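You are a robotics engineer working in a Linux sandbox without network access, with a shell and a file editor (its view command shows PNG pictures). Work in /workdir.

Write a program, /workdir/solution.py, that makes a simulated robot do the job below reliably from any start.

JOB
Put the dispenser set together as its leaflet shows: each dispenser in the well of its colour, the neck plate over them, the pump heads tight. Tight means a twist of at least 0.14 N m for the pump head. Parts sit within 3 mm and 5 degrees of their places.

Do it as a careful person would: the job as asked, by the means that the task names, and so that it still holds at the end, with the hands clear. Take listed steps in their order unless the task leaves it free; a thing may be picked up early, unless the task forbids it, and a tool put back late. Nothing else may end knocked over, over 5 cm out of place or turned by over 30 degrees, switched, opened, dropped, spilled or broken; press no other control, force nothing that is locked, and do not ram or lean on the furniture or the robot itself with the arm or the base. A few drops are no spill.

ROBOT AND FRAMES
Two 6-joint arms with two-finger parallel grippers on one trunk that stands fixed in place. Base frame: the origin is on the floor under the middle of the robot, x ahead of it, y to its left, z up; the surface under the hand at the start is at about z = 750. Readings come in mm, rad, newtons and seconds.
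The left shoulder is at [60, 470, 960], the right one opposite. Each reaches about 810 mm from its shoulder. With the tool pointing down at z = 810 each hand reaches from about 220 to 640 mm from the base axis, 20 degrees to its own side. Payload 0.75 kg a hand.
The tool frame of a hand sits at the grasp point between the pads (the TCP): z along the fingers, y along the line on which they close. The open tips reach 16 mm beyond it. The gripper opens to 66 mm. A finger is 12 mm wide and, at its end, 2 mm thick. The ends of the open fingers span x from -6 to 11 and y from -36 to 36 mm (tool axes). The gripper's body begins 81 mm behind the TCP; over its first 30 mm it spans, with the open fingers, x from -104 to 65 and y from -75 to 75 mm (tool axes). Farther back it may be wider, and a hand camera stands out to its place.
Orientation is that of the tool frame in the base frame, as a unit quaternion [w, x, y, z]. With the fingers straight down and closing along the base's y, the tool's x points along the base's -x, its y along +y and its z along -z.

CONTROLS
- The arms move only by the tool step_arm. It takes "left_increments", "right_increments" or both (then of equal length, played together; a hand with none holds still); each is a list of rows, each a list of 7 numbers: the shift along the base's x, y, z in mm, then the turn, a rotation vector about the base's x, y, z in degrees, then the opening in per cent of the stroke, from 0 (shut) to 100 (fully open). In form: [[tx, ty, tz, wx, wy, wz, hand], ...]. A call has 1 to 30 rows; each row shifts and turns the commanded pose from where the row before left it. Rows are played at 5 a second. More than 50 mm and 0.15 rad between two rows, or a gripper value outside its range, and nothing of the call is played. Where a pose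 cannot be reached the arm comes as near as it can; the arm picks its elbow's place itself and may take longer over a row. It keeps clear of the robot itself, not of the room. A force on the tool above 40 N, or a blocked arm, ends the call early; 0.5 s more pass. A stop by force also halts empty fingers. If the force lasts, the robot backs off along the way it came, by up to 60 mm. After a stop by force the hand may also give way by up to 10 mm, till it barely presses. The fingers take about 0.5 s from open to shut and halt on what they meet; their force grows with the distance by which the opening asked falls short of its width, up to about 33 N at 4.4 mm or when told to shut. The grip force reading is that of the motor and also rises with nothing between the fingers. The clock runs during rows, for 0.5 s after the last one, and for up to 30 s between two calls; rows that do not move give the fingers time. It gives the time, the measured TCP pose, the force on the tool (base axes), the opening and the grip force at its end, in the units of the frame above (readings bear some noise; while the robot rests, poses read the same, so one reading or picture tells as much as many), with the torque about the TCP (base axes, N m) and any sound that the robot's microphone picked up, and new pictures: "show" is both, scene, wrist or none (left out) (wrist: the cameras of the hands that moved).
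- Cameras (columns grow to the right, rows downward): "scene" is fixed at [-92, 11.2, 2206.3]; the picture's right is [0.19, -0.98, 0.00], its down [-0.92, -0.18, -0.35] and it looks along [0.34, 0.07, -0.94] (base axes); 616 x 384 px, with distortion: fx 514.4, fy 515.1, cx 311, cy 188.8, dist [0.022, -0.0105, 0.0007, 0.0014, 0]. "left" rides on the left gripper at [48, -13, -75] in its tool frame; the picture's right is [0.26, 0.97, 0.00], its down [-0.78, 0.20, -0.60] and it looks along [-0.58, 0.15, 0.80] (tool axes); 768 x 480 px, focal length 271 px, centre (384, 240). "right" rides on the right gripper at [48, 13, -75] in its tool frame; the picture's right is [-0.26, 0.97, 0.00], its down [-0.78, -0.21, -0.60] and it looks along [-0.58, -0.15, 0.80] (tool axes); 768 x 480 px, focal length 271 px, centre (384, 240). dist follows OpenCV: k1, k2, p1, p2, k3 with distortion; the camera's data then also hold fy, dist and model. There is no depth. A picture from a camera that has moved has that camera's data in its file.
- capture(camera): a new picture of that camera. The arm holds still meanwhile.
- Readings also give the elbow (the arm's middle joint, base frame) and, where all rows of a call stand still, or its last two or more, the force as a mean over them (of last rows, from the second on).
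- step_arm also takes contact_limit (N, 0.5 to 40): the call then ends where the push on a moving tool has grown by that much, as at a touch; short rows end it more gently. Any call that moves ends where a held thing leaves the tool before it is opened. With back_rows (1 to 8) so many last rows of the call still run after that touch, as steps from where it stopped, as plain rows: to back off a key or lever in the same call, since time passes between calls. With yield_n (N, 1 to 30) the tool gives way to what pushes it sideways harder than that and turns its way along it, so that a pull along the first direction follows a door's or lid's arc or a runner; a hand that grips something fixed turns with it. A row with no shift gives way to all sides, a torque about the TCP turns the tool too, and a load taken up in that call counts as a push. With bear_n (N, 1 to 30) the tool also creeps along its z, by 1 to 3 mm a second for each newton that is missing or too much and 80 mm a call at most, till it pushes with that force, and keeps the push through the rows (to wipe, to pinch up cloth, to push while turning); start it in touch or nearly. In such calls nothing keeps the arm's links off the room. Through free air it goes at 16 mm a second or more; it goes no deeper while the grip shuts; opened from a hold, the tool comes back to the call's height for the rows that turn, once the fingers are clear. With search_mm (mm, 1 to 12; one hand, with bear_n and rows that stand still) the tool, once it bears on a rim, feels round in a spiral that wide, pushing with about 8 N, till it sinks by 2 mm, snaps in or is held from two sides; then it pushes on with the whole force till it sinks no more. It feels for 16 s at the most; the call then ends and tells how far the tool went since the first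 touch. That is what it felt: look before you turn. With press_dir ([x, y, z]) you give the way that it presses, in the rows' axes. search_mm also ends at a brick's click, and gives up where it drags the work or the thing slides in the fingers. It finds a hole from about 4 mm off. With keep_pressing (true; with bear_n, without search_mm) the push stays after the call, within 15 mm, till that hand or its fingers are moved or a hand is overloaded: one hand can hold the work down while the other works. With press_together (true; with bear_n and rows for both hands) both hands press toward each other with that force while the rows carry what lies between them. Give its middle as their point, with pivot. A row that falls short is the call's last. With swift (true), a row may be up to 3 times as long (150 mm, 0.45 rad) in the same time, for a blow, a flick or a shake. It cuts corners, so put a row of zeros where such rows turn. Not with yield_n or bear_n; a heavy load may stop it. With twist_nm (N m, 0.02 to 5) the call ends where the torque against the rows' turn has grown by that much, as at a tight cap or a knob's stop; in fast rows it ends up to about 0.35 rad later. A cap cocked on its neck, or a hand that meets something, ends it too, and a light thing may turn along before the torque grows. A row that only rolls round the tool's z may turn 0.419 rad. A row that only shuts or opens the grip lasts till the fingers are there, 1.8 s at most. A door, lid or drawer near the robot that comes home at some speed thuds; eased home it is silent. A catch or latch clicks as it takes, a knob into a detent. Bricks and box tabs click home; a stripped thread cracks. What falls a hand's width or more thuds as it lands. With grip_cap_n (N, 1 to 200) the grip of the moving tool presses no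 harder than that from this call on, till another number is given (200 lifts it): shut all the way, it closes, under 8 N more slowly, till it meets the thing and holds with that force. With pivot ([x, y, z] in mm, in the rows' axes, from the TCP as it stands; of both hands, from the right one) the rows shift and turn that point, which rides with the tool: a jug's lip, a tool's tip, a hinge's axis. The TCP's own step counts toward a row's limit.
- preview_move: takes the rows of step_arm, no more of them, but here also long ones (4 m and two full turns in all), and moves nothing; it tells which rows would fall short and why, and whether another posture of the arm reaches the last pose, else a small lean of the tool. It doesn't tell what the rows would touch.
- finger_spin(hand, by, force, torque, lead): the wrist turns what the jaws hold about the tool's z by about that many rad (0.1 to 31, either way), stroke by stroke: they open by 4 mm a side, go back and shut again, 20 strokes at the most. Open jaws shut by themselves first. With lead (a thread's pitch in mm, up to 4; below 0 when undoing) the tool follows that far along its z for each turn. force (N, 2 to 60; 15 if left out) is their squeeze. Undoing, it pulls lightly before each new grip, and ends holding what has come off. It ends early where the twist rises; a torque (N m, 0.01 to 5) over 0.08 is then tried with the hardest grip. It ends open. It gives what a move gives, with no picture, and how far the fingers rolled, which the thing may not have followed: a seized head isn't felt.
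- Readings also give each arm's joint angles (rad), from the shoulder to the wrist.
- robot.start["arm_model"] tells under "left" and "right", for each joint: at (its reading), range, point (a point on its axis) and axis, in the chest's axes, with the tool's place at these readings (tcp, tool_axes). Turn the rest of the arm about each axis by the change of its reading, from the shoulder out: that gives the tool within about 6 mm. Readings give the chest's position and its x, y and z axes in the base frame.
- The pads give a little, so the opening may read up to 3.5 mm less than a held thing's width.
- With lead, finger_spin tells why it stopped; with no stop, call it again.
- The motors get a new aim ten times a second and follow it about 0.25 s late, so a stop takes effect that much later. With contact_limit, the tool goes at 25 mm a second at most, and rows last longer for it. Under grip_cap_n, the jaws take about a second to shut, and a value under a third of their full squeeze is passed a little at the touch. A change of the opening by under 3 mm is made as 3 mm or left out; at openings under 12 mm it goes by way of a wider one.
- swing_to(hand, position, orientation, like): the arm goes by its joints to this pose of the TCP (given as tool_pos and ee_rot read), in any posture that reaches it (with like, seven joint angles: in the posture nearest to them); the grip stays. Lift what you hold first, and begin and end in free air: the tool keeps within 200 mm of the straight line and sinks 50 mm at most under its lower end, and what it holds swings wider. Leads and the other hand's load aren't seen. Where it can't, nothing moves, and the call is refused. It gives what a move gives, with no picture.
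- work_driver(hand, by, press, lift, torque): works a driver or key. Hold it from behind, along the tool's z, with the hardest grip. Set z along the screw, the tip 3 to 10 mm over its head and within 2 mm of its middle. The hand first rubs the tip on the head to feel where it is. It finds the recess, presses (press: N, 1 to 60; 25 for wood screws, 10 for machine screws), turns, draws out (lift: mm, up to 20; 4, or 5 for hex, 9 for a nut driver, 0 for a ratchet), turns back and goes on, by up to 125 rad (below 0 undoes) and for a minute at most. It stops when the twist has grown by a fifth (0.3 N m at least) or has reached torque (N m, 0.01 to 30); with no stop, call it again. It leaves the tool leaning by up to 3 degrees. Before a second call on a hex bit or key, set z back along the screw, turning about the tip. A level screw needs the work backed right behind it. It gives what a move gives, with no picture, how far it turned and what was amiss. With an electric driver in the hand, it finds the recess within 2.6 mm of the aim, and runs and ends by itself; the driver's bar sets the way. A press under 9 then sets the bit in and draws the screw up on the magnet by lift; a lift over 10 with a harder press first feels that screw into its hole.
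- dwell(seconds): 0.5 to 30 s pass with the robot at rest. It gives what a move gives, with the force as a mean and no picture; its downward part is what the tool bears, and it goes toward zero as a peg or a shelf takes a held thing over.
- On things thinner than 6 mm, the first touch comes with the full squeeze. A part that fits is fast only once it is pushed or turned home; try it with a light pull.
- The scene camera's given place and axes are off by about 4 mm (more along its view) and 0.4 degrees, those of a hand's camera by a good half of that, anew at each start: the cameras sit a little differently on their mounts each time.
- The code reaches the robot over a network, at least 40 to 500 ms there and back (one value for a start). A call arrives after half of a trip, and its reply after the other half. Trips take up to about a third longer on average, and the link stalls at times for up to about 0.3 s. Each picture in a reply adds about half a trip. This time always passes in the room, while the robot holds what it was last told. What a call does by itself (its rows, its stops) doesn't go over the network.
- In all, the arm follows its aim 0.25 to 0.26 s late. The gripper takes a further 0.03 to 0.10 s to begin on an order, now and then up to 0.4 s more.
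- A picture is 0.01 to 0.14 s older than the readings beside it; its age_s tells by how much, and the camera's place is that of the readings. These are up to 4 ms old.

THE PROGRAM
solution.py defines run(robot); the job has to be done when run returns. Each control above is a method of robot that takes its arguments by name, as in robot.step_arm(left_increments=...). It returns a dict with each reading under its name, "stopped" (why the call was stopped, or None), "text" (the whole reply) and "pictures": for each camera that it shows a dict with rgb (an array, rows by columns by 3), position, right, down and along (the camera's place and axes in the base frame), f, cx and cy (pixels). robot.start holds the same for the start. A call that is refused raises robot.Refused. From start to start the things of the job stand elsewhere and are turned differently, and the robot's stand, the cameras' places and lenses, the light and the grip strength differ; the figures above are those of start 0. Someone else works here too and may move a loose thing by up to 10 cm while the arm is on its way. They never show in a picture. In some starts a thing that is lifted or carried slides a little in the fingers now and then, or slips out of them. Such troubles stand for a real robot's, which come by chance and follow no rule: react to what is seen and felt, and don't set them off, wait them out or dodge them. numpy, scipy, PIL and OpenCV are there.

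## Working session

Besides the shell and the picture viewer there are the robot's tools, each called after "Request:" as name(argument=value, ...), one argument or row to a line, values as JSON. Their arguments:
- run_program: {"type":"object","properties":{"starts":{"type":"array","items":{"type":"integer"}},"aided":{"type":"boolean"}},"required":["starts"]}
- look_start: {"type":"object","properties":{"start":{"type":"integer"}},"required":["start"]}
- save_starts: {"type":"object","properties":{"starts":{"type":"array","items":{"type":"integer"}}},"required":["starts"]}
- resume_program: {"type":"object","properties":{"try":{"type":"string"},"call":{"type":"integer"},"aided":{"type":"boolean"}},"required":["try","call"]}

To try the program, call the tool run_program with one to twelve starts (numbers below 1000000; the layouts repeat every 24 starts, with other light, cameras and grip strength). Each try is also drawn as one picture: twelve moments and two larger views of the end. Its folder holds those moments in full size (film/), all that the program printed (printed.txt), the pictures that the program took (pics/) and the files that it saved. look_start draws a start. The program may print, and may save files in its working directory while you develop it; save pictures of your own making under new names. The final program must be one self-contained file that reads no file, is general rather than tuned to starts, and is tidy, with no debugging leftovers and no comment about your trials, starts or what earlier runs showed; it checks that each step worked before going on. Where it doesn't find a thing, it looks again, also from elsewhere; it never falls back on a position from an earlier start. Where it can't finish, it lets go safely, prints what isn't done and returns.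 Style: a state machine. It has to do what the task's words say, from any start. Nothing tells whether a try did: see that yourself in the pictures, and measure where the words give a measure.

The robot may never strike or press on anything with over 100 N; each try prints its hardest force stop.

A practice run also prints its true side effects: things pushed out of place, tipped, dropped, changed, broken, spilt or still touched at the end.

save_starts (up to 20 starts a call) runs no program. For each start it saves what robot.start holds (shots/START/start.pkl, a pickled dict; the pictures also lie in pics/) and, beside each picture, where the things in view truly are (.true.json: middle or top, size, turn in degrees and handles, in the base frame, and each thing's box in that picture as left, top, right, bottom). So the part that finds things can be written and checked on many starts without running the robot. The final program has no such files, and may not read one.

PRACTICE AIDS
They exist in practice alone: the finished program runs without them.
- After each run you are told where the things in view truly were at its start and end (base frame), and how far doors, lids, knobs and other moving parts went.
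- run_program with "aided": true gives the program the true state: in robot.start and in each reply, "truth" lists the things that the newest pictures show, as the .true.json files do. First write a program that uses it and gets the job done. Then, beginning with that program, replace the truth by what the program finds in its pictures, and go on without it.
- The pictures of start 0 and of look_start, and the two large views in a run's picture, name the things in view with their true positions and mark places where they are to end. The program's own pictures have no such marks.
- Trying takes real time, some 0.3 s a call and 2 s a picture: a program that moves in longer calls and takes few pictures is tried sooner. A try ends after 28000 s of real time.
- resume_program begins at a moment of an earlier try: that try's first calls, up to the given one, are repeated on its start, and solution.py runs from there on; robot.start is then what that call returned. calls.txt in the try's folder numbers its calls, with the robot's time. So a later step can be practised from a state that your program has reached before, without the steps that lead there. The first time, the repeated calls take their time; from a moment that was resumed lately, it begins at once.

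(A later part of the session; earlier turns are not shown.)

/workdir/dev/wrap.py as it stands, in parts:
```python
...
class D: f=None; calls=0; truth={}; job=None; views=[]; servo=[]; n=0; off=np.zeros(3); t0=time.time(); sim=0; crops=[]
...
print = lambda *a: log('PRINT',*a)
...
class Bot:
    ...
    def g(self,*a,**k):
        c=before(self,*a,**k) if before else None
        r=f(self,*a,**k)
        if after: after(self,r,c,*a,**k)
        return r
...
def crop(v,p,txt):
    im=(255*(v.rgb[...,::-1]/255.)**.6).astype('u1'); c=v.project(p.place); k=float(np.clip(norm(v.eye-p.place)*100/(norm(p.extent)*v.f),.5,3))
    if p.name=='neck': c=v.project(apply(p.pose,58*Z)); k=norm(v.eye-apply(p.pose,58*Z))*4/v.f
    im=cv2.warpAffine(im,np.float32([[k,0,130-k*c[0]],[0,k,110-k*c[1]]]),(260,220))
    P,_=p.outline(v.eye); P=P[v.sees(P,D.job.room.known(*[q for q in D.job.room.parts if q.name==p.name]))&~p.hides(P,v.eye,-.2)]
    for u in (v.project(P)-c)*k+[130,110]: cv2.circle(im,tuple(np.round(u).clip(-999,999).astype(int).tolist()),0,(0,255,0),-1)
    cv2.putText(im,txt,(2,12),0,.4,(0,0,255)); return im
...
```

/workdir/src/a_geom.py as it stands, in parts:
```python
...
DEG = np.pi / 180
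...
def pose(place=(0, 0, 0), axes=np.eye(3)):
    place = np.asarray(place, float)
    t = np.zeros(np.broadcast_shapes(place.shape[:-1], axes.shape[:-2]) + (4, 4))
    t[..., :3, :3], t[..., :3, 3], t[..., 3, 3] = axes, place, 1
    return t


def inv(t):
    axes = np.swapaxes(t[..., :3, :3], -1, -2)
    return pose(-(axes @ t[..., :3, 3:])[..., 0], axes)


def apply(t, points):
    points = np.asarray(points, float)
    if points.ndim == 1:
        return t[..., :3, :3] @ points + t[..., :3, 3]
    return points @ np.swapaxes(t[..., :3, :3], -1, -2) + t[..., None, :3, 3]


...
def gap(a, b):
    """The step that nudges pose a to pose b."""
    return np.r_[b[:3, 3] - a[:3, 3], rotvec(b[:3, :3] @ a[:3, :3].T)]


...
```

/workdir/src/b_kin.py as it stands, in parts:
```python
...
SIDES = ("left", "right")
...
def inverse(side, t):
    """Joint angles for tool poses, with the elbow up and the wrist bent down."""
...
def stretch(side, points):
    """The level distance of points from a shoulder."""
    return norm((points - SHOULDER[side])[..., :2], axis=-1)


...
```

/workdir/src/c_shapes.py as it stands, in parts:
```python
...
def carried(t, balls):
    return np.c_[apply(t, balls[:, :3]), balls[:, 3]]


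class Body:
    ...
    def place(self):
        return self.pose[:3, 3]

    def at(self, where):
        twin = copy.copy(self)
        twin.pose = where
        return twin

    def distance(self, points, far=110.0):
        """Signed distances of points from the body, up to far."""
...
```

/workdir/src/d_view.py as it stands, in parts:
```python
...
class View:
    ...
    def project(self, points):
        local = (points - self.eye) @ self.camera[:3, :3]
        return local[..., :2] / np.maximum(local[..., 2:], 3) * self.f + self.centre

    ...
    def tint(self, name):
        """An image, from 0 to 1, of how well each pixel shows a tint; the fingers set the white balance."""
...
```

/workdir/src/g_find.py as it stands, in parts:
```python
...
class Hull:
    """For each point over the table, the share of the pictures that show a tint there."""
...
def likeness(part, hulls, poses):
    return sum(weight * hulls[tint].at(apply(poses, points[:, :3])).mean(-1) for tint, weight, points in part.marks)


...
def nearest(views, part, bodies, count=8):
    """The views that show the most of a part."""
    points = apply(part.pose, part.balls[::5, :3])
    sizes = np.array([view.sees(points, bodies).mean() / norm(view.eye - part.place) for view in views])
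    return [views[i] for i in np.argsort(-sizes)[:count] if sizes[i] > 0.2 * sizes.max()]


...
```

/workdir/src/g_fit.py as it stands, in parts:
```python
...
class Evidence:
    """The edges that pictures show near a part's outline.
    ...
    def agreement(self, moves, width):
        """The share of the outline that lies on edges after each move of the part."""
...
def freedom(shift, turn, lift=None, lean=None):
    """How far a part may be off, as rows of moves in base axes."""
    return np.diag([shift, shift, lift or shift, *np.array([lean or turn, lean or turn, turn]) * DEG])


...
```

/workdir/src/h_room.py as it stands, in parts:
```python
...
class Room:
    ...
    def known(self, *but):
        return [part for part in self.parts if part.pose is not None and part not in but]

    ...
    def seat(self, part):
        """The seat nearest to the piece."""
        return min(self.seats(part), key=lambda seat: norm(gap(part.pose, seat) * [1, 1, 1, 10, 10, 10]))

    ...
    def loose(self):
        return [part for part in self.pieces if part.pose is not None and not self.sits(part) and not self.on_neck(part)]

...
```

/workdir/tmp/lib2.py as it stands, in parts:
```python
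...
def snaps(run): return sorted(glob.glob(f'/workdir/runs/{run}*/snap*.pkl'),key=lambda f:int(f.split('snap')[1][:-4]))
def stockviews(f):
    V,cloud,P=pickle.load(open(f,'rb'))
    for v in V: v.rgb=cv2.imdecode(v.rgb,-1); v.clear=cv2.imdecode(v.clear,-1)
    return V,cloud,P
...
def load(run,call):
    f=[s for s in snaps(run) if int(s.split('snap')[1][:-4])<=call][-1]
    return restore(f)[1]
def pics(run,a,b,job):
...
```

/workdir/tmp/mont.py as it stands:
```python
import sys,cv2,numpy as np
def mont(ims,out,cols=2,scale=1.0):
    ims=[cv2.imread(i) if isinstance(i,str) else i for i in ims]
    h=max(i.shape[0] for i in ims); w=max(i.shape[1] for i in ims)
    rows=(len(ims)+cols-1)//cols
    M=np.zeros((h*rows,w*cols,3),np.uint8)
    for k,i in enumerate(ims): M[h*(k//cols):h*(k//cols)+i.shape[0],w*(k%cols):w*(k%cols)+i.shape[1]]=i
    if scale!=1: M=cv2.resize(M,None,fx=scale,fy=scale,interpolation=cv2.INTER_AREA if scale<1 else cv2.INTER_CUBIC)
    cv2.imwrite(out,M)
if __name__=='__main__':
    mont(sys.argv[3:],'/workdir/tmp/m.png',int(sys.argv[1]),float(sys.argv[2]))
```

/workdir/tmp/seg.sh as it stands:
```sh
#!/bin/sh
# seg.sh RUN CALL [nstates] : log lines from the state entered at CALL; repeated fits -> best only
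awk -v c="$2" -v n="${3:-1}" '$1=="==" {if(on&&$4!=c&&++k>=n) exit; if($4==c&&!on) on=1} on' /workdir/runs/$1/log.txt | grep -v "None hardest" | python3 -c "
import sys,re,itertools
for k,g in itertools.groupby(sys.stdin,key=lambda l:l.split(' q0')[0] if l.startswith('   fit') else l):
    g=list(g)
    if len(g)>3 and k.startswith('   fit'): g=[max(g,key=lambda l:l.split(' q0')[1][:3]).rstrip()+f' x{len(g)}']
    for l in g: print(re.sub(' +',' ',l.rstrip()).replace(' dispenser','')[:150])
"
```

View /workdir/tmp/m.jpg

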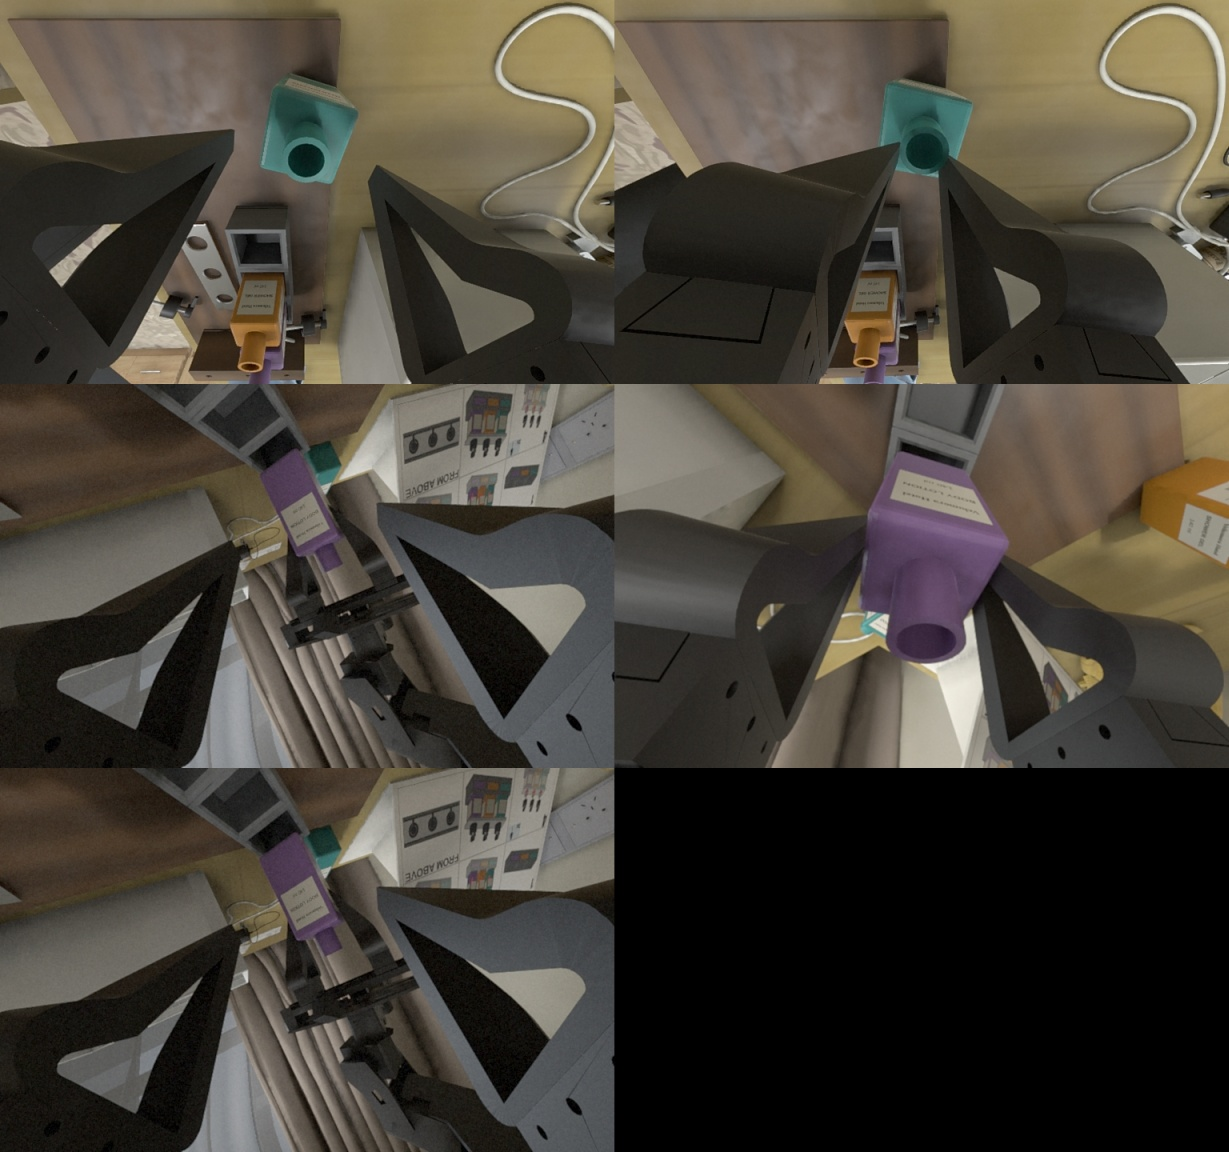

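```bash
cd /workdir && grep -h "stock doubt" -m1 runs/027*/log.txt | cut -c1-60; cat > tmp/a4.py <<'E'
exec(open('/workdir/tmp/lib2.py').read())
job=load('027_start58',286); V=pics('027_start58',287,289,job); R=job.room
fit=_fit
ims=[]
for v in V:
    print(v.side,np.round(inverse(v.side,v.read),2).tolist())
    for p in (R.caddy,job.move.part,R.board):
        t=p.at(p.pose); q=fit(t,[v],R.known(p),freedom(3,2)); g=gap(p.pose,t.pose); print(v.side,p.name,round(q,2),g[:3],g[3:]/DEG)
        if p is not R.board: ims+=[crop(v,p,'before'),crop(v,t,'after')]
mont(ims,'/workdir/tmp/m.jpg',4,1.3)
print(np.round(job.eyes.calibration.errors.reshape(2,12)*np.r_[[1e3]*6,1,1,1,[1e3]*3],1))
E
python3 tmp/a4.py
```

```text
  stock doubt 0.3 off [-0.2  1.4 -0.2] (np.float64(0.8246801
  stock doubt 0.23 off [ 2.6 -2.6 -0.6] (np.float64(0.718063
  stock doubt 0.28 off [ 0.9 -0.7  1.2] (np.float64(0.587070
  stock doubt 0.24 off [-1.3  5.9 -0.1] (np.float64(0.837729
  stock doubt 0.25 off [-2.2  3.7 -0.2] (np.float64(0.865242
  stock doubt 0.31 off [ 0.8  0.1 -0.4] (np.float64(0.932300
  stock doubt 0.28 off [-5.  -2.6 -2.3] (np.float64(0.944277
  stock doubt 0.24 off [ 0.2  4.5 -4.9] (np.float64(0.820088
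  stock doubt 0.28 off [5.4 1.9 1.5] (np.float64(0.852723203
  stock doubt 0.25 off [ 2.2  0.5 -1.2] (np.float64(0.249196
  stock doubt 0.32 off [ 7.1 -4.7  0. ] (np.float64(0.573952
  stock doubt 0.38 off [-0.1  4.3  1.4] (np.float64(0.900259
left [-0.62, 0.56, 1.34, 0.07, 1.29, -1.19]
left caddy 0.77 [-0.  -0.3 -1.5] [-0.1 -0.4  0. ]
left purple dispenser 0.71 [-0.   0.1 -0.4] [-0.   0.1 -0.2]
left work board 0.52 [-0.8 -0.2 -1.8] [ 0.1 -0.  -0.1]
right [1.31, 0.76, 1.14, -1.02, 0.68, 1.61]
right caddy 0.79 [ 1.5  1.7 -0.8] [ 0.3 -0.5  0.1]
right purple dispenser 0.72 [1.8 2.4 0.2] [0.1 0.8 1.5]
right work board 0.59 [0.1 0.1 0.2] [ 0.2 -0.1  0. ]
[[ -4.1  -1.4  -4.9 -32.1 -46.6 -33.5  -0.6   0.   -0.2   1.5  -0.7  -0.1]
 [-15.6  -3.8   4.9   7.8   5.3  37.1  -2.8   0.4   0.6  -0.9  -1.    0.2]]
```

View /workdir/tmp/m.jpg

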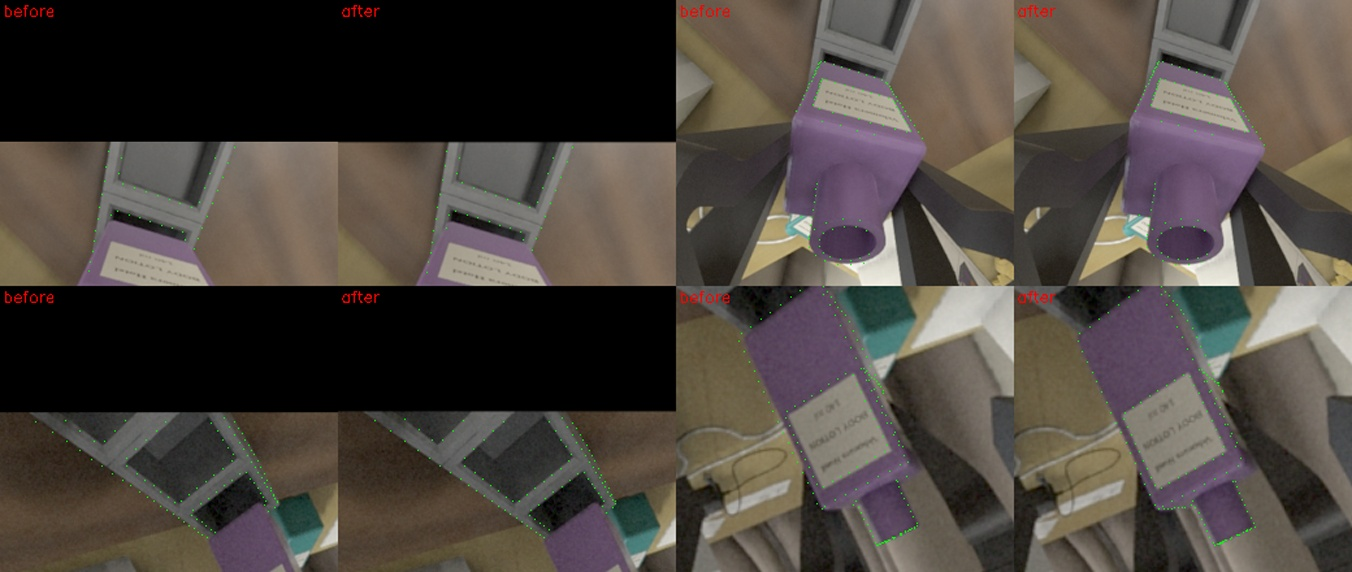

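```bash
cd /workdir && cp -r src bak/src4 && cat >> src/c_shapes.py <<'E'
class Group(Part):
    """Parts taken together as one rigid thing."""

    name = "group"

    def __init__(self, parts, origin):
        self.pose, self.members = origin, [part.at(inv(origin) @ part.pose) for part in parts]
        self.balls = np.vstack([carried(part.pose, part.balls) for part in self.members])
        self.corners = np.vstack([apply(part.pose, part.corners) for part in self.members])
        self.extent = abs(self.corners).max(0)
        self.marks = [(tint, weight / len(parts), apply(part.pose, points[:, :3]))
                      for part in self.members for tint, weight, points in part.marks]

    def placed(self):
        return [part.at(self.pose @ part.pose) for part in self.members]

    def outline(self, eye):
        return map(np.vstack, zip(*[part.outline(eye) for part in self.placed()]))

    def hides(self, points, eye, grow=0.0):
        return np.any([part.hides(points, eye, grow) for part in self.placed()], 0)


E
tail -c 1300 src/c_shapes.py | head -8; cat > tmp/a5.py <<'E'
exec(open('/workdir/tmp/lib2.py').read())
fit=_fit
out=[]
for r in range(48,60):
    run=f'027_start{r}'
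    for f in snaps(run):
        name,job,off,c=pickle.load(open(f,'rb'))
        if name!='lower': continue
        D.job=job; R=job.room
        for v in pics(run,c+1,c+8,job)[:2]:
            G=Group(R.known(job.move.part),pose(job.move.goal[:3,3])); t=time.time()
            q0=Evidence(G,[v],[job.move.part],3).agreement(np.zeros((1,6)),.7)[0]
            q=fit(G,[v],[job.move.part],freedom(1.5,0.25)); g=gap(pose(job.move.goal[:3,3]),G.pose)
            out.append((r,c,v.side=='left',q0,q,*g[:3],*g[3:]/DEG,stretch(v.side,v.eye),time.time()-t))
out=np.array(out); np.save('/workdir/tmp/reg.npy',out); np.set_printoptions(precision=2)
for r in range(48,60):
    for s in (1,0):
        m=out[(out[:,0]==r)&(out[:,2]==s)]; print(r,s,len(m),m[:,3:5].mean(0),m[:,5:8].mean(0).round(1),m[:,5:8].std(0).round(1),np.sqrt((m[:,8:11]**2).mean(0)))
print(out[:,-1].mean())
E
python3 tmp/a5.py
```

```text
andom(count) < 0.4) & (not exact)
        pitch, depth = np.where(tube, [np.sign(pitch) * 55 + pitch * 0.9, 9 + depth * 0.4], [pitch, depth])
        return (holds(np.outer(np.where(tube, z, 15.5), Z), turn, pitch, depth), np.where(tube, 5.2, self.COLLAR),
                np.where(tube, 6 - 0.1 * z, 0.3 * depth + 0.04 * abs(pitch)))


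class Group(Part):
    """Parts taken together as one rigid thing."""
48 1 8 [0.51 0.71] [-0.8 -1.  -0.6] [0.5 0.6 0.6] [0.13 0.24 0.17]
48 0 8 [0.58 0.69] [ 0.1  0.3 -0.1] [0.6 0.5 0.1] [0.13 0.23 0.09]
49 1 7 [0.55 0.7 ] [-0.5 -0.2 -0.3] [0.3 0.4 0.4] [0.11 0.22 0.13]
49 0 7 [0.63 0.74] [0.3 0.4 0. ] [0.4 0.3 0.4] [0.11 0.1  0.15]
50 1 8 [0.4  0.64] [-0.6 -0.8 -0.3] [0.6 0.4 0.5] [0.18 0.31 0.24]
50 0 8 [0.52 0.61] [-0.2  0.4 -0. ] [0.2 0.4 0.6] [0.11 0.21 0.14]
51 1 5 [0.5  0.69] [-0.  -0.8 -0.2] [0.2 0.5 0.3] [0.05 0.23 0.17]
51 0 5 [0.66 0.69] [-0.1  0.1  0. ] [0.2 0.4 0.3] [0.05 0.1  0.09]
52 1 4 [0.52 0.66] [ 0.1 -0.   0.2] [0.3 0.5 0.7] [0.12 0.32 0.11]
52 0 4 [0.66 0.71] [ 0.2  0.5 -0.3] [0.6 0.5 0.1] [0.34 0.23 0.06]
53 1 11 [0.46 0.7 ] [-0.  -0.9  0.1] [0.5 0.4 0.7] [0.19 0.38 0.09]
53 0 11 [0.51 0.64] [ 0.2  0.2 -0.4] [0.6 0.6 0.5] [0.22 0.25 0.26]
54 1 3 [0.46 0.65] [-0.3 -0.  -0.7] [0.1 0.2 0.7] [0.2  0.2  0.21]
54 0 3 [0.53 0.67] [-0.2  0.6  0.1] [0.2 0.4 0.8] [0.44 0.41 0.18]
55 1 11 [0.53 0.73] [0.2 0.2 0.1] [0.7 1.  0.9] [0.21 0.36 0.21]
55 0 11 [0.51 0.64] [-0.2  0.4 -0.4] [0.6 0.7 0.9] [0.25 0.23 0.25]
56 1 4 [0.51 0.72] [-0.5 -0.2 -1. ] [0.5 0.4 0.8] [0.41 0.28 0.2 ]
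56 0 4 [0.5  0.73] [-0.3 -0.3 -0.9] [0.6 0.6 1.3] [0.16 0.22 0.13]
57 1 9 [0.56 0.63] [-0.2 -0.3 -0.2] [0.5 0.7 0.4] [0.15 0.18 0.15]
57 0 9 [0.57 0.63] [ 0.3  0.3 -0.3] [0.5 0.3 0.2] [0.11 0.15 0.16]
58 1 8 [0.3  0.63] [-0.3 -1.3 -0.8] [0.4 1.  0.3] [0.14 0.2  0.1 ]
58 0 8 [0.57 0.7 ] [0.3 0.5 0.4] [0.5 0.6 1. ] [0.31 0.28 0.22]
59 1 3 [0.53 0.61] [ 0.1  0.1 -0.6] [0.3 0.2 0.5] [0.13 0.31 0.11]
59 0 3 [0.69 0.76] [ 0.3 -0.2 -0.6] [0.5 0.2 1. ] [0.3  0.21 0.21]
0.09502476968882996
```

```bash
cd /workdir && cat > tmp/a6.py <<'E'
exec(open('/workdir/tmp/lib2.py').read())
ims=[]
for r,c in ((54,278),(56,508),(58,824),(59,285)):
    run=f'027_start{r}'; job=load(run,c); R=job.room; p=R.loose()[0]
    print(r,p.name,p.place,'axis',p.pose[:3,2].round(2).tolist(),'stretch',[int(stretch(s,p.place)) for s in SIDES],'terrain',R.terrain.distance(p.place[None]),'seat',R.seat(p)[:3,3])
    V=pics(run,c-60,c+60,job); v=nearest(V,p,R.known(p),1)[0]
    c0=v.project(p.place); up=v.project(p.place+30*X)-c0; a=np.degrees(np.arctan2(up[0],-up[1]))
    M=cv2.getRotationMatrix2D(tuple(c0),a,1.3); M[:,2]+=[250,200]-c0
    ims.append(cv2.warpAffine((255*(v.rgb[...,::-1]/255.)**.7).astype('u1'),M,(500,400)))
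mont(ims,'/workdir/tmp/m.jpg',2)
E
python3 tmp/a6.py; cat tmp/tr.py; ls shots | tr '\n' ' '
```

```text
54 teal dispenser [581.9 144.3 768.8] axis [0.87, 0.49, -0.02] stretch [615, 806] terrain [66.] seat [442.3 105.6 819. ]
56 orange dispenser [571.1  61.4 774.4] axis [0.9, -0.44, -0.0] stretch [654, 737] terrain [84.] seat [434.  -42.6 822.1]
58 teal dispenser [597.2 282.8 772.6] axis [1.0, 0.02, -0.01] stretch [568, 924] terrain [59.1] seat [365.4 120.8 825.5]
59 teal dispenser [537.3  59.8 772.7] axis [1.0, -0.1, 0.01] stretch [629, 713] terrain [30.] seat [397.2  62.6 823. ]
import json,pickle
def truth(s):
    th={}
    for c in ['scene','left','right']:
        for t in json.load(open(f'/workdir/shots/{s}/pics/000_{c}.true.json'))['things']:
            th[(t['name'],tuple(t.get('centre',[0])))]=t
    return [th[k] for k in sorted(th)]
short={'body lotion dispenser':'pur','shampoo dispenser':'tea','shower gel dispenser':'ora','dispenser caddy':'CAD','neck plate':'PL','pump head':'p','work board':'B'}
if __name__=='__main__':
  import sys
  for s in map(int,sys.argv[1:]):
    print(s,' | '.join(f"{short[t['name']]} {int(t['centre'][0])},{int(t['centre'][1])},{int(t['centre'][2])} y{int(t['yaw'])}"+(f" t{t['tilt']}" if t['tilt'] else '') for t in truth(s) if t['name'] in short))
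0 1 10 11 12 13 14 15 16 17 18 19 2 20 21 22 23 3 4 5 6 7 8 9 
```

View /workdir/tmp/m.jpg

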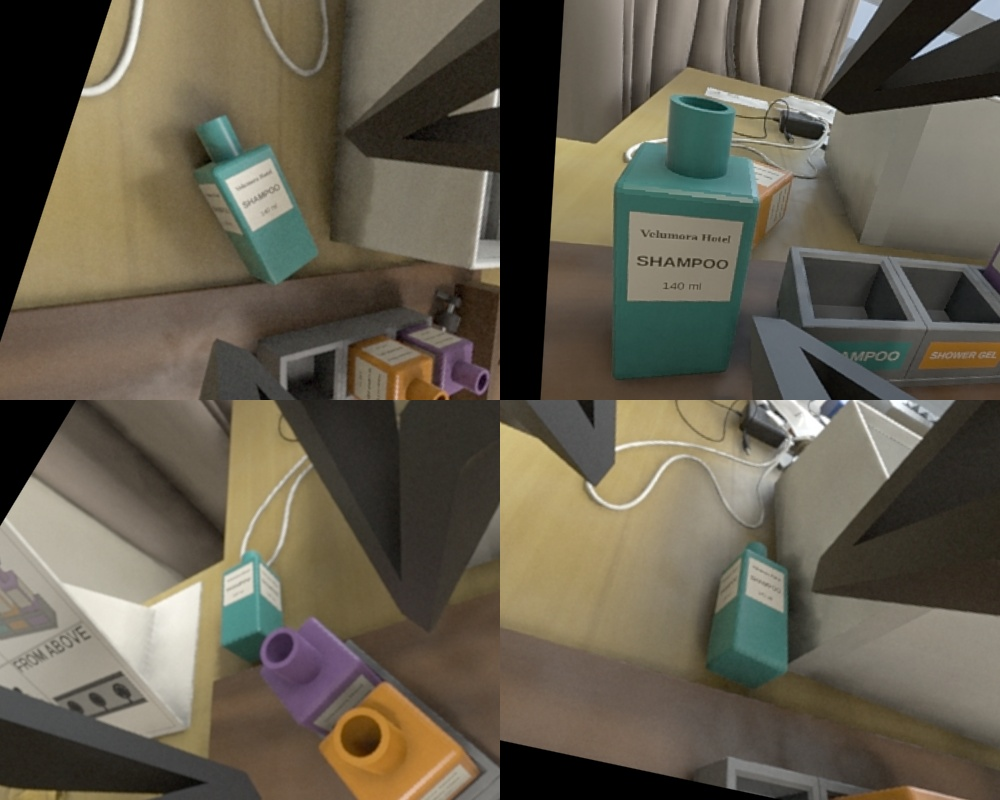

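```bash
cd /workdir && python3 tmp/tr.py $(seq 0 23) | sed 's/ | /|/g'
```

```text
0 pur 514,177,814 y-18|CAD 483,-56,779 y-90|PL 396,3,762 y-74|p 363,-84,770 y159 t86|p 398,-330,760 y-110 t82|p 524,-306,769 y160 t90|tea 536,84,814 y-171|ora 398,153,814 y25|B 438,-56,785 y-90
1 pur 357,340,814 y35|CAD 499,27,779 y-105|PL 327,77,761 y-81 t12|p 378,-172,764 y-109 t93|p 501,-137,774 y65 t97|p 529,154,774 y154 t99|tea 458,405,806 y174|ora 449,200,814 y-176|B 452,100,785 y-90
2 pur 280,357,772 y-20 t90|CAD 395,105,779 y-103|PL 264,85,762 y75|p 276,-127,771 y-92 t90|p 347,-71,770 y-36 t90|p 427,-52,770 y-3 t90|tea 404,243,814 y35|ora 269,244,814 y-91|B 347,47,785 y-91
3 pur 505,310,814 y-105|CAD 534,69,779 y-91|PL 454,47,762 y94|p 368,-6,770 y60 t90|p 513,-103,775 y-146 t99|p 566,-71,774 y64 t99|tea 587,257,814 y-17|ora 444,183,814 y-155|B 489,70,785 y-91
4 pur 365,290,814 y45|CAD 374,52,779 y-90|PL 237,0,762 y98|p 270,-61,781 y-121 t97|p 319,-182,775 y30 t99|p 338,-76,770 y91 t90|tea 302,363,772 y-116 t90|ora 399,210,814 y0|B 329,53,785 y-90
5 pur 413,207,814 y162|CAD 387,-34,779 y-103|PL 242,18,762 y-90|p 283,14,769 y-5 t85|p 285,-96,770 y-3 t90|p 436,-260,767 y40 t99|tea 307,115,814 y89|ora 435,108,814 y-132|B 352,0,785 y-90
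6 pur 500,277,814 y84|CAD 447,50,779 y-90|PL 350,39,762 y-90|p 273,-129,770 y141 t90|p 365,88,770 y89 t90|p 439,-91,770 y65 t90|tea 587,147,772 y-43 t90|ora 329,205,814 y71|B 402,50,785 y-90
7 pur 428,176,814 y-82|CAD 522,115,779 y-74|PL 419,48,762 y89|p 330,-155,767 y-90 t99|p 457,-225,761 y-113 t86|p 473,-53,770 y177 t90|tea 333,142,814 y-136|ora 391,368,772 y-54 t90|B 452,50,785 y-90
8 pur 359,151,814 y148|CAD 430,-44,779 y-91|PL 306,1,762 y100|p 330,-266,814 y169 t1|p 369,-66,770 y-3 t90|p 381,-201,774 y61 t99|tea 437,89,814 y93|ora 567,59,772 y-44 t90|B 385,-43,785 y-91
9 pur 358,237,814 y-27|CAD 418,69,779 y79|PL 332,-65,762 y0|p 321,-88,784 y-110 t114|p 349,-229,762 y-115 t90|p 401,-123,771 y-109 t91|tea 507,285,814 y-7|ora 361,360,772 y74 t90|B 402,50,785 y-90
10 pur 405,317,814 y82|CAD 407,159,779 y33|PL 407,-43,762 y-14|p 274,-51,769 y-142 t99|p 320,12,770 y-161 t90|p 432,-172,765 y-97 t95|tea 588,289,772 y-88 t90|ora 296,349,814 y78|B 402,100,785 y-90
11 pur 341,215,814 y28|CAD 397,0,779 y-90|PL 249,-7,762 y89|p 286,-272,763 y-109 t92|p 290,60,770 y86 t90|p 341,-144,770 y118 t90|tea 537,54,772 y-6 t90|ora 456,214,814 y43|B 352,0,785 y-90
12 pur 510,134,814 y20|CAD 447,0,779 y-90|PL 339,-51,762 y-65|p 282,-234,776 y172 t114|p 372,-75,777 y50 t93|p 423,-168,775 y-159 t99|tea 377,190,814 y-119|ora 286,132,814 y36|B 402,0,785 y-90
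13 pur 422,85,814 y-30|CAD 397,-50,779 y-90|PL 284,-127,762 y-85|p 302,-224,778 y-101 t93|p 327,-98,775 y-31 t99|p 352,-155,770 y-14 t90|tea 242,25,814 y1|ora 316,158,814 y-149|B 352,-50,785 y-90
14 pur 354,191,814 y0|CAD 397,-50,779 y-90|PL 298,-189,762 y-2|p 230,-115,770 y125 t90|p 246,-231,784 y-150 t128|p 370,-328,762 y-113 t90|tea 342,117,814 y18|ora 257,120,814 y-50|B 352,-50,785 y-90
15 pur 477,303,812 y-45 t16|CAD 424,36,779 y86|PL 272,23,762 y99|p 284,97,779 y-2 t103|p 294,21,777 y16 t91|p 299,-87,770 y-106 t88|tea 242,178,814 y151|ora 293,271,814 y-12|B 335,82,785 y-91
16 pur 597,282,814 y162|CAD 534,82,779 y-89|PL 415,-6,762 y-47|p 425,91,770 y-52 t90|p 495,-191,762 y-104 t90|p 496,-51,784 y-64 t115|tea 505,208,814 y177|ora 420,203,814 y-60|B 489,81,785 y-89
17 pur 595,264,814 y132|CAD 455,57,779 y-100|PL 463,-90,762 y10|p 358,108,765 y155 t95|p 364,-167,766 y178 t100|p 604,-83,770 y-4 t90|tea 559,141,814 y-20|ora 401,218,814 y-139|B 502,50,785 y-90
18 pur 393,225,814 y-123|CAD 397,0,779 y-90|PL 280,-30,762 y-93|p 235,-110,765 y-113 t96|p 236,-169,770 y138 t90|p 319,39,774 y169 t99|tea 314,128,814 y97|ora 254,230,814 y-154|B 352,0,785 y-90
19 pur 413,294,814 y88|CAD 423,72,779 y-96|PL 310,74,762 y-113|p 288,-182,770 y-150 t93|p 358,-23,775 y-73 t101|p 476,-108,773 y74 t95|tea 505,199,814 y-48|ora 339,214,814 y76|B 402,50,785 y-90
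20 pur 487,134,814 y122|CAD 491,-12,779 y-89|PL 323,-51,761 y98 t13|p 408,11,770 y-174 t90|p 427,-242,813 y-124 t6|p 445,-136,773 y-32 t95|tea 622,144,772 y84 t90|ora 379,103,814 y-61|B 446,-12,785 y-89
21 pur 549,140,814 y-145|CAD 486,-7,779 y119|PL 345,-81,762 y-109|p 337,-327,772 y-120 t99|p 420,-176,770 y-65 t90|p 525,-191,770 y63 t90|tea 445,269,772 y144 t90|ora 374,90,814 y18|B 452,-50,785 y-90
22 pur 309,259,814 y151|CAD 397,100,779 y-90|PL 248,99,762 y-108|p 252,90,782 y-35 t98|p 424,-173,761 y-104 t83|p 444,-52,770 y-105 t90|tea 345,345,814 y147|ora 537,249,772 y111 t90|B 352,100,785 y-90
23 pur 386,259,772 y105 t90|CAD 493,-33,779 y-54|PL 382,-50,762 y-90|p 332,-177,770 y70 t90|p 468,-196,770 y89 t90|p 541,-347,766 y117 t99|tea 467,194,814 y157|ora 382,100,814 y-177|B 452,-50,785 y-90
```

```bash
cd /workdir && tmp/seg.sh 027_start50 565 6 | grep -v "calls 0" | head -60; tmp/seg.sh 027_start50 705 1 | grep -v "calls 0"
```

```text
== screw call 705 sim 1511.8 real 2069 cpu 178
 fit confirm pump head n1 q0.55 d[1.1 0.1 0.1][-0.4 0.1 2.2] err[ 1.7 1.7 -0.9] tilt 0.8/0 z861.0
 glide l 45mm to [382.9 46.1 886.2] calls 4 left 0.3 dF [ 5.2 -8.2 3.9] o41.8 #712
 4 3 7 5 0 3 4 4 2 3 6 4 -1 1 0 6 -2 glide l 50mm to [382.6 46.7 933.2] calls 4 left 0.8 dF [ 3.2 -4. -2.3] o39.6 #735
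 glide l 15mm to [382.8 46.2 948.8] calls 1 left 0.6 dF [-2.7 1.9 -1.7] o39.6 #736
 fit confirm pump head n1 q0.57 d[1. 0.2 0.5][-0.2 0. -0.3] err[ 1.4 2. -0.2] tilt 0.8/0 z858.0
 glide l 44mm to [382.4 47.8 899.4] calls 6 left 0.7 dF [ 0.3 -2. 0.7] o41.8 #747
PRINT SCREW: the fingers did not close on the pump head
```

```bash
cd /workdir && tmp/seg.sh 027_start50 558 4 | grep -v "calls 0" | head -50; tmp/seg.sh 027_start53 1003 1 | grep -v "calls 0"; tmp/seg.sh 027_start53 1158 1 | grep -v "calls 0";  tmp/seg.sh 027_start55 1487 1 | grep -v "calls 0"
```

```text
== lower call 558 sim 1230.4 real 1776 cpu 162
 fit measure_hold pump head n2 q0.63 d[ 1.5 -0.3 1.3][-0.1 0.7 -0.1] err[1.5 0.8 1.6] tilt 0.5/1 z939.0 x28
 fit sight_seat neck n2 q0.69 d[-0.3 -0.9 -0.1][ 0. -0. -0.]
 glide r 6mm to [374.3 46.7 956.8] calls 1 left 1.4 dF [2. 2.2 1.2] o28.1 #561
 fit measure_hold pump head n2 q0.64 d[ 0.6 -0.1 -0.4][ 0.2 0.1 -0. ] err[1.9 1.6 5.1] tilt 0.1/1 z935.0
 fit sight_seat neck n2 q0.74 d[-0.3 -0.9 -0.2][ 0. -0. -0.]
 glide r 9mm to [373.7 46.8 949.1] calls 7 left 1.0 dF [-0.4 2.3 -0.6] o28.1 #570
 glide r 45mm to [373.7 46.8 904.1] calls 4 left 0.4 dF [-0.2 0.7 0.7] o28.1 #574
 fit measure_hold pump head n2 q0.54 d[-1.1 -0.2 -0.3][-0.3 1.6 0.5] err[1.5 1.6 4.6] tilt 1.4/1 z882.0 x28
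 fit sight_seat neck n2 q0.62 d[-1.5 0. -1.8][-0. -0.1 -0. ]
 glide r 6mm to [373.9 48.5 898.8] calls 2 left 0.6 dF [-1.1 -5.1 0. ] o28.1 #578
 glide r 12mm to [373.9 48.5 887.3] calls 3 left 7.8 dF [0.8 2.3 1. ] o28.1 #581
== release call 581 sim 1250.7 real 1817 cpu 167
 fit refit pump head n2 q0.51 d[-0.6 -0. -0.3][-4.4 3.7 1.5] err[1.1 0.3 0.6] tilt 11.8/11 z871.0 x9
 glide r 4mm to [373.6 54.2 894.6] calls 3 left 0.8 dF [-1.7 -4.6 -0.8] o34.9 #587
 glide r 12mm to [374.3 42.9 894.8] calls 3 left 4.5 dF [ 2.7 8.4 -3.7] o34.9 #590
 glide r 7mm to [373.9 48.5 894.7] calls 3 left 0.5 dF [-2.1 -6.4 1. ] o34.9 #593
 fit refit pump head n2 q0.55 d[ 0.9 -1.2 3.9][ 0. -1.8 2.6] err[1.6 0.2 0.9] tilt 2.1/0 z863.0 x9
 glide r 50mm to [326. 45.2 908.5] calls 4 left 0.7 dF [ 1.2 6.8 -1.7] o41.0 #600
 fit refit pump head n2 q0.57 d[-0.2 0. -0.7][-0.2 1.2 2.4] err[1.3 0.4 0.1] tilt 0.9/0 z863.0 x18
== choose call 603 sim 1268.5 real 1858 cpu 169
 fit refit neck plate n2 q0.75 d[-0.3 0.7 -1.6][ 1. 2.8 -0.2] err[-0.3 -0.1 -1. ] tilt 1.1/0 z858.0
 fit refit pump head n2 q0.66 d[-1.6 -1.1 -1. ][-0.5 -0.3 0.4] err[-0.4 -0.7 -1. ] tilt 1.2/0 z863.0
== screw call 610 sim 1287.8 real 1875 cpu 170
 glide l 15mm to [383.5 46.1 933.3] calls 1 left 1.9 dF [ 2.9 -2.6 2.4] o42.1 #613
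 fit confirm pump head n1 q0.44 d[ 0.2 0.4 -0.2][0.6 1.2 0.2] err[-5.8 -7.3 -1.2] tilt 0.2/0 z863.0
 glide l 46mm to [383.5 46.1 888.3] calls 4 left 0.4 dF [ 0.2 -1.4 -0.4] o42.1 #618
 3 4 4 6 3 1 0 6 3 3 4 4 2 5 -0 glide l 50mm to [382.9 46.5 935.1] calls 4 left 1.3 dF [ 2.1 -2.1 -3.9] o39.6 #639
 glide l 15mm to [383.9 46.2 949.5] calls 1 left 2.5 dF [0.1 0.8 0.4] o39.6 #640
 glide l 13mm to [383.5 45.5 930.5] calls 1 left 1.2 dF [ 2.3 -2.3 2. ] o41.8 #645
 fit confirm pump head n1 q0.53 d[0.6 1. 0.5][0.2 0.9 1.9] err[ 4.9 -6.6 -1.3] tilt 0.7/0 z861.0
 glide l 45mm to [383.5 45.5 885.5] calls 9 left 7.2 dF [ 1.8 -4.3 0.4] o41.8 #655
PRINT SCREW: the hand did not get to the pump head's collar
== screw call 1003 sim 2038.3 real 2807 cpu 177
 glide r 15mm to [321.8 -32.1 943.8] calls 1 left 2.0 dF [ 1.2 8.5 -1.1] o41.9 #1004
 glide r 10mm to [387.6 -33.7 932.5] calls 2 left 0.9 dF [ 5.4 10.1 2.5] o41.9 #1008
 fit confirm pump head n1 q0.59 d[ 0.6 -0.2 0.8][-0.1 -0.2 -0.4] err[-7.1 -1.8 0.7] tilt 0.2/0 z863.0
 glide r 46mm to [387.6 -33.7 887.5] calls 4 left 1.1 dF [-2.3 -4. 0.1] o41.9 #1013
 7 3 2 1 1 4 8 8 1 5 2 7 6 5 7 0 glide r 50mm to [387.4 -34.4 934.9] calls 4 left 1.9 dF [-2.9 -3.8 -3.7] o40.0 #1035
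 glide r 15mm to [388.3 -35. 948.3] calls 1 left 3.9 dF [-2. -2.5 0.2] o40.0 #1036
 glide r 16mm to [388.3 -33.5 929.8] calls 1 left 0.9 dF [0.2 0.7 1. ] o41.9 #1041
 fit confirm pump head n1 q0.67 d[-0.5 -0.1 0.6][-1. 0. -0.8] err[-2.1 -6.6 -0.2] tilt 0.3/0 z861.0
 glide r 45mm to [388.3 -33.5 884.8] calls 3 left 36.5 dF [-1.6 -3.2 5.7] o41.6 #1045
PRINT SCREW: the hand did not get to the pump head's collar
== choose call 1158 sim 2403.1 real 3131 cpu 184
== check call 1158 sim 2403.1 real 3131 cpu 184
 fit refit pump head n2 q0.71 d[-0.4 -0.1 0.9][ 0.5 0.9 -6.2] err[-0.6 -0.9 0.3] tilt 1.4/0 z857.0
 fit refit caddy n2 q0.57 d[ 4.5 5.9 -0.1][-0.3 0.2 0.3] err[4.2 4.8 1.2] tilt 0.8/0 z779.0
 fit refit pump head n2 q0.71 d[-4.3 -6. 0.2][-0.3 -0.7 -0.1] err[-0.4 -1. 0.4] tilt 0.7/0 z857.0
 fit refit neck plate n2 q0.69 d[-4.9 -5.8 -0.1][-0.3 -1.1 -0.5] err[-1.2 0.1 0.3] tilt 0.3/0 z858.0
 fit refit pump head n2 q0.68 d[-0.2 1. -0.3][-0.4 -0.3 -0.4] err[-0.6 -0.1 0.1] tilt 0.3/0 z857.0
 fit refit pump head n2 q0.71 d[-4. -5.2 -0.6][ 0.6 -0.1 1.5] err[-0.1 0.1 -0.2] tilt 0.4/0 z857.0
 fit refit caddy n2 q0.50 d[-1.9 0.3 -1.3][-0.5 -2.4 -0.2] err[ 2.3 5.1 -0.1] tilt 2.4/0 z779.0
 fit refit pump head n2 q0.69 d[ 0.1 -0.1 0. ][-0.2 -0.1 -0.2] err[-0.5 -0.2 0.1] tilt 0.2/0 z857.0
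PRINT CHECK: a neck plate is not in its place; a pump head is not in its place; a pump head is not in its place; a pump head is not tight; a pump head
== choose call 1487 sim 3089.3 real 3781 cpu 227
== check call 1487 sim 3089.3 real 3781 cpu 227
 fit refit pump head n2 q0.72 d[ 2.3 1.7 -0.1][0. 1.3 7.2] err[ 0.2 -0.7 0.8] tilt 1.6/0 z857.0
 fit refit pump head n2 q0.62 d[-0.3 0.5 -1.7][-0.9 -0.9 1.9] err[-0.4 -0.6 -0.7] tilt 1.8/0 z857.0 x18
 fit refit caddy n2 q0.70 d[ 0.3 0.2 -0.8][ 1.1 -2.9 -0.1] err[ 0.2 -0.3 0.2] tilt 2.5/0 z779.0
 fit refit pump head n2 q0.58 d[-1.6 -0.1 -2.1][-0.8 -1.2 -2.5] err[-0.5 -9.1 -0.9] tilt 1.2/0 z857.0 x15
PRINT CHECK: a pump head is not in its place; a pump head is not tight
```

```bash
cd /workdir && cat > tmp/a7.py <<'E'
exec(open('/workdir/tmp/lib2.py').read())
ims=[]
for r,c,a,b in ((50,610,603,650),(53,1003,990,1045),(55,1138,1125,1180)):
    run=f'027_start{r}'; job=load(run,c); V=pics(run,a,b,job)[-4:]
    ims+=[crop(v,job.pump,f'{r} {v.call}') for v in V]
mont(ims,'/workdir/tmp/m.jpg',4,1.3)
E
python3 tmp/a7.py
```

```text
(no output)
```

View /workdir/tmp/m.jpg

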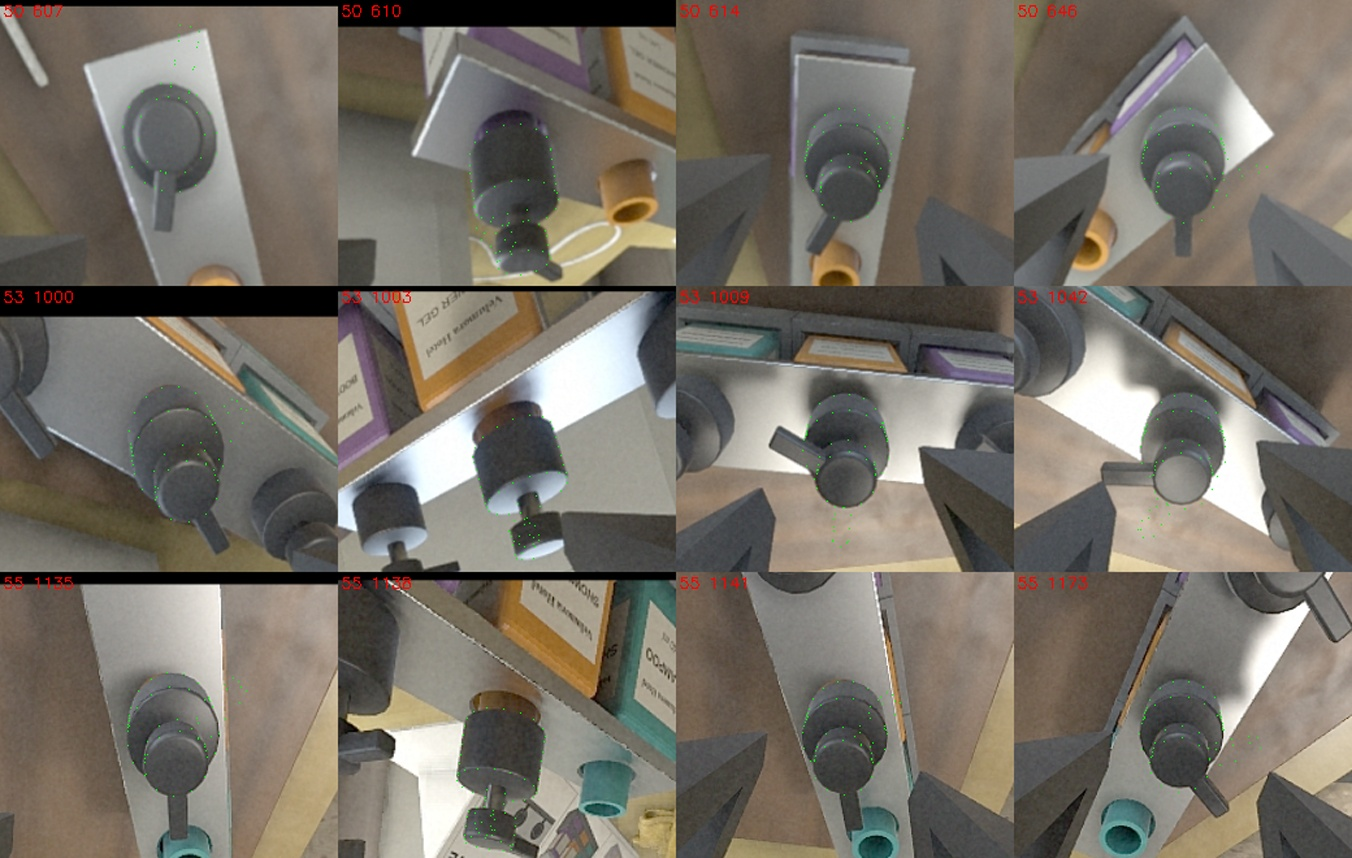

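```bash
cd /workdir && ls runs/027_start52/stock* runs/027_start58/stock* | tr '\n' ' '; tmp/seg.sh 027_start52 387 | grep -v "calls 0" | tail -4; cat > tmp/a8.py <<'E'
exec(open('/workdir/tmp/lib2.py').read())
fit=_fit
f=sorted(glob.glob('/workdir/runs/027_start52/film/*'))[-1]; a=cv2.imread(f); print(f,a.shape)
job=load('027_start58',201); R=job.room; print(R.plate.place)
V,_,P=stockviews(sorted(glob.glob('/workdir/runs/027_start58/stock1*.pkl'))[0])
W=nearest(V,R.plate,R.known(R.plate),8)
ims=[crop(v,R.plate,'') for v in W]
for v in W:
    w=copy.copy(v); w.rgb=np.uint8(np.dstack([v.tint('grey')]*3)*255); ims.append(crop(w,R.plate,''))
mont(ims,'/workdir/tmp/m.jpg',8,.75); b=cv2.imread('/workdir/tmp/m.jpg'); mont([a,b],'/workdir/tmp/m.jpg',1)
B=[R.board,R.caddy,*R.bottles]; H={'grey':Hull(V,'grey',B)}; print(likeness(R.plate,H,R.plate.pose),fit(R.plate.at(R.plate.pose),W,B,freedom(2,2)))
E
python3 tmp/a8.py
```

```text
runs/027_start52/stock111.pkl runs/027_start52/stock197.pkl runs/027_start52/stock372.pkl runs/027_start52/stock429.pkl runs/027_start52/stock470.pkl runs/027_start52/stock512.pkl runs/027_start52/stock553.pkl runs/027_start58/stock121.pkl runs/027_start58/stock160.pkl runs/027_start58/stock201.pkl runs/027_start58/stock258.pkl runs/027_start58/stock337.pkl runs/027_start58/stock400.pkl runs/027_start58/stock469.pkl runs/027_start58/stock527.pkl runs/027_start58/stock611.pkl runs/027_start58/stock675.pkl runs/027_start58/stock780.pkl == look_again call 387 sim 820.0 real 1282 cpu 114
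 fit refit teal n3 q0.33 d[ 3.9 -1.8 4. ][-1.5 0.3 -2.9] err[-25. 34.9 213.7] tilt 31.9/51 z814.0
 fit refit neck plate n8 q0.56 d[-0.4 -0.4 -0.4][-0.9 0.9 0.3] err[-8.4 55.5 -1.1] tilt 0.7/0 z762.0
PRINT LOOK_AGAIN: a teal was not found
/workdir/runs/027_start52/film/11_1369s.png (400, 640, 3)
[410.7 -47.4 761.9]
0.8625277 0.8229747
```

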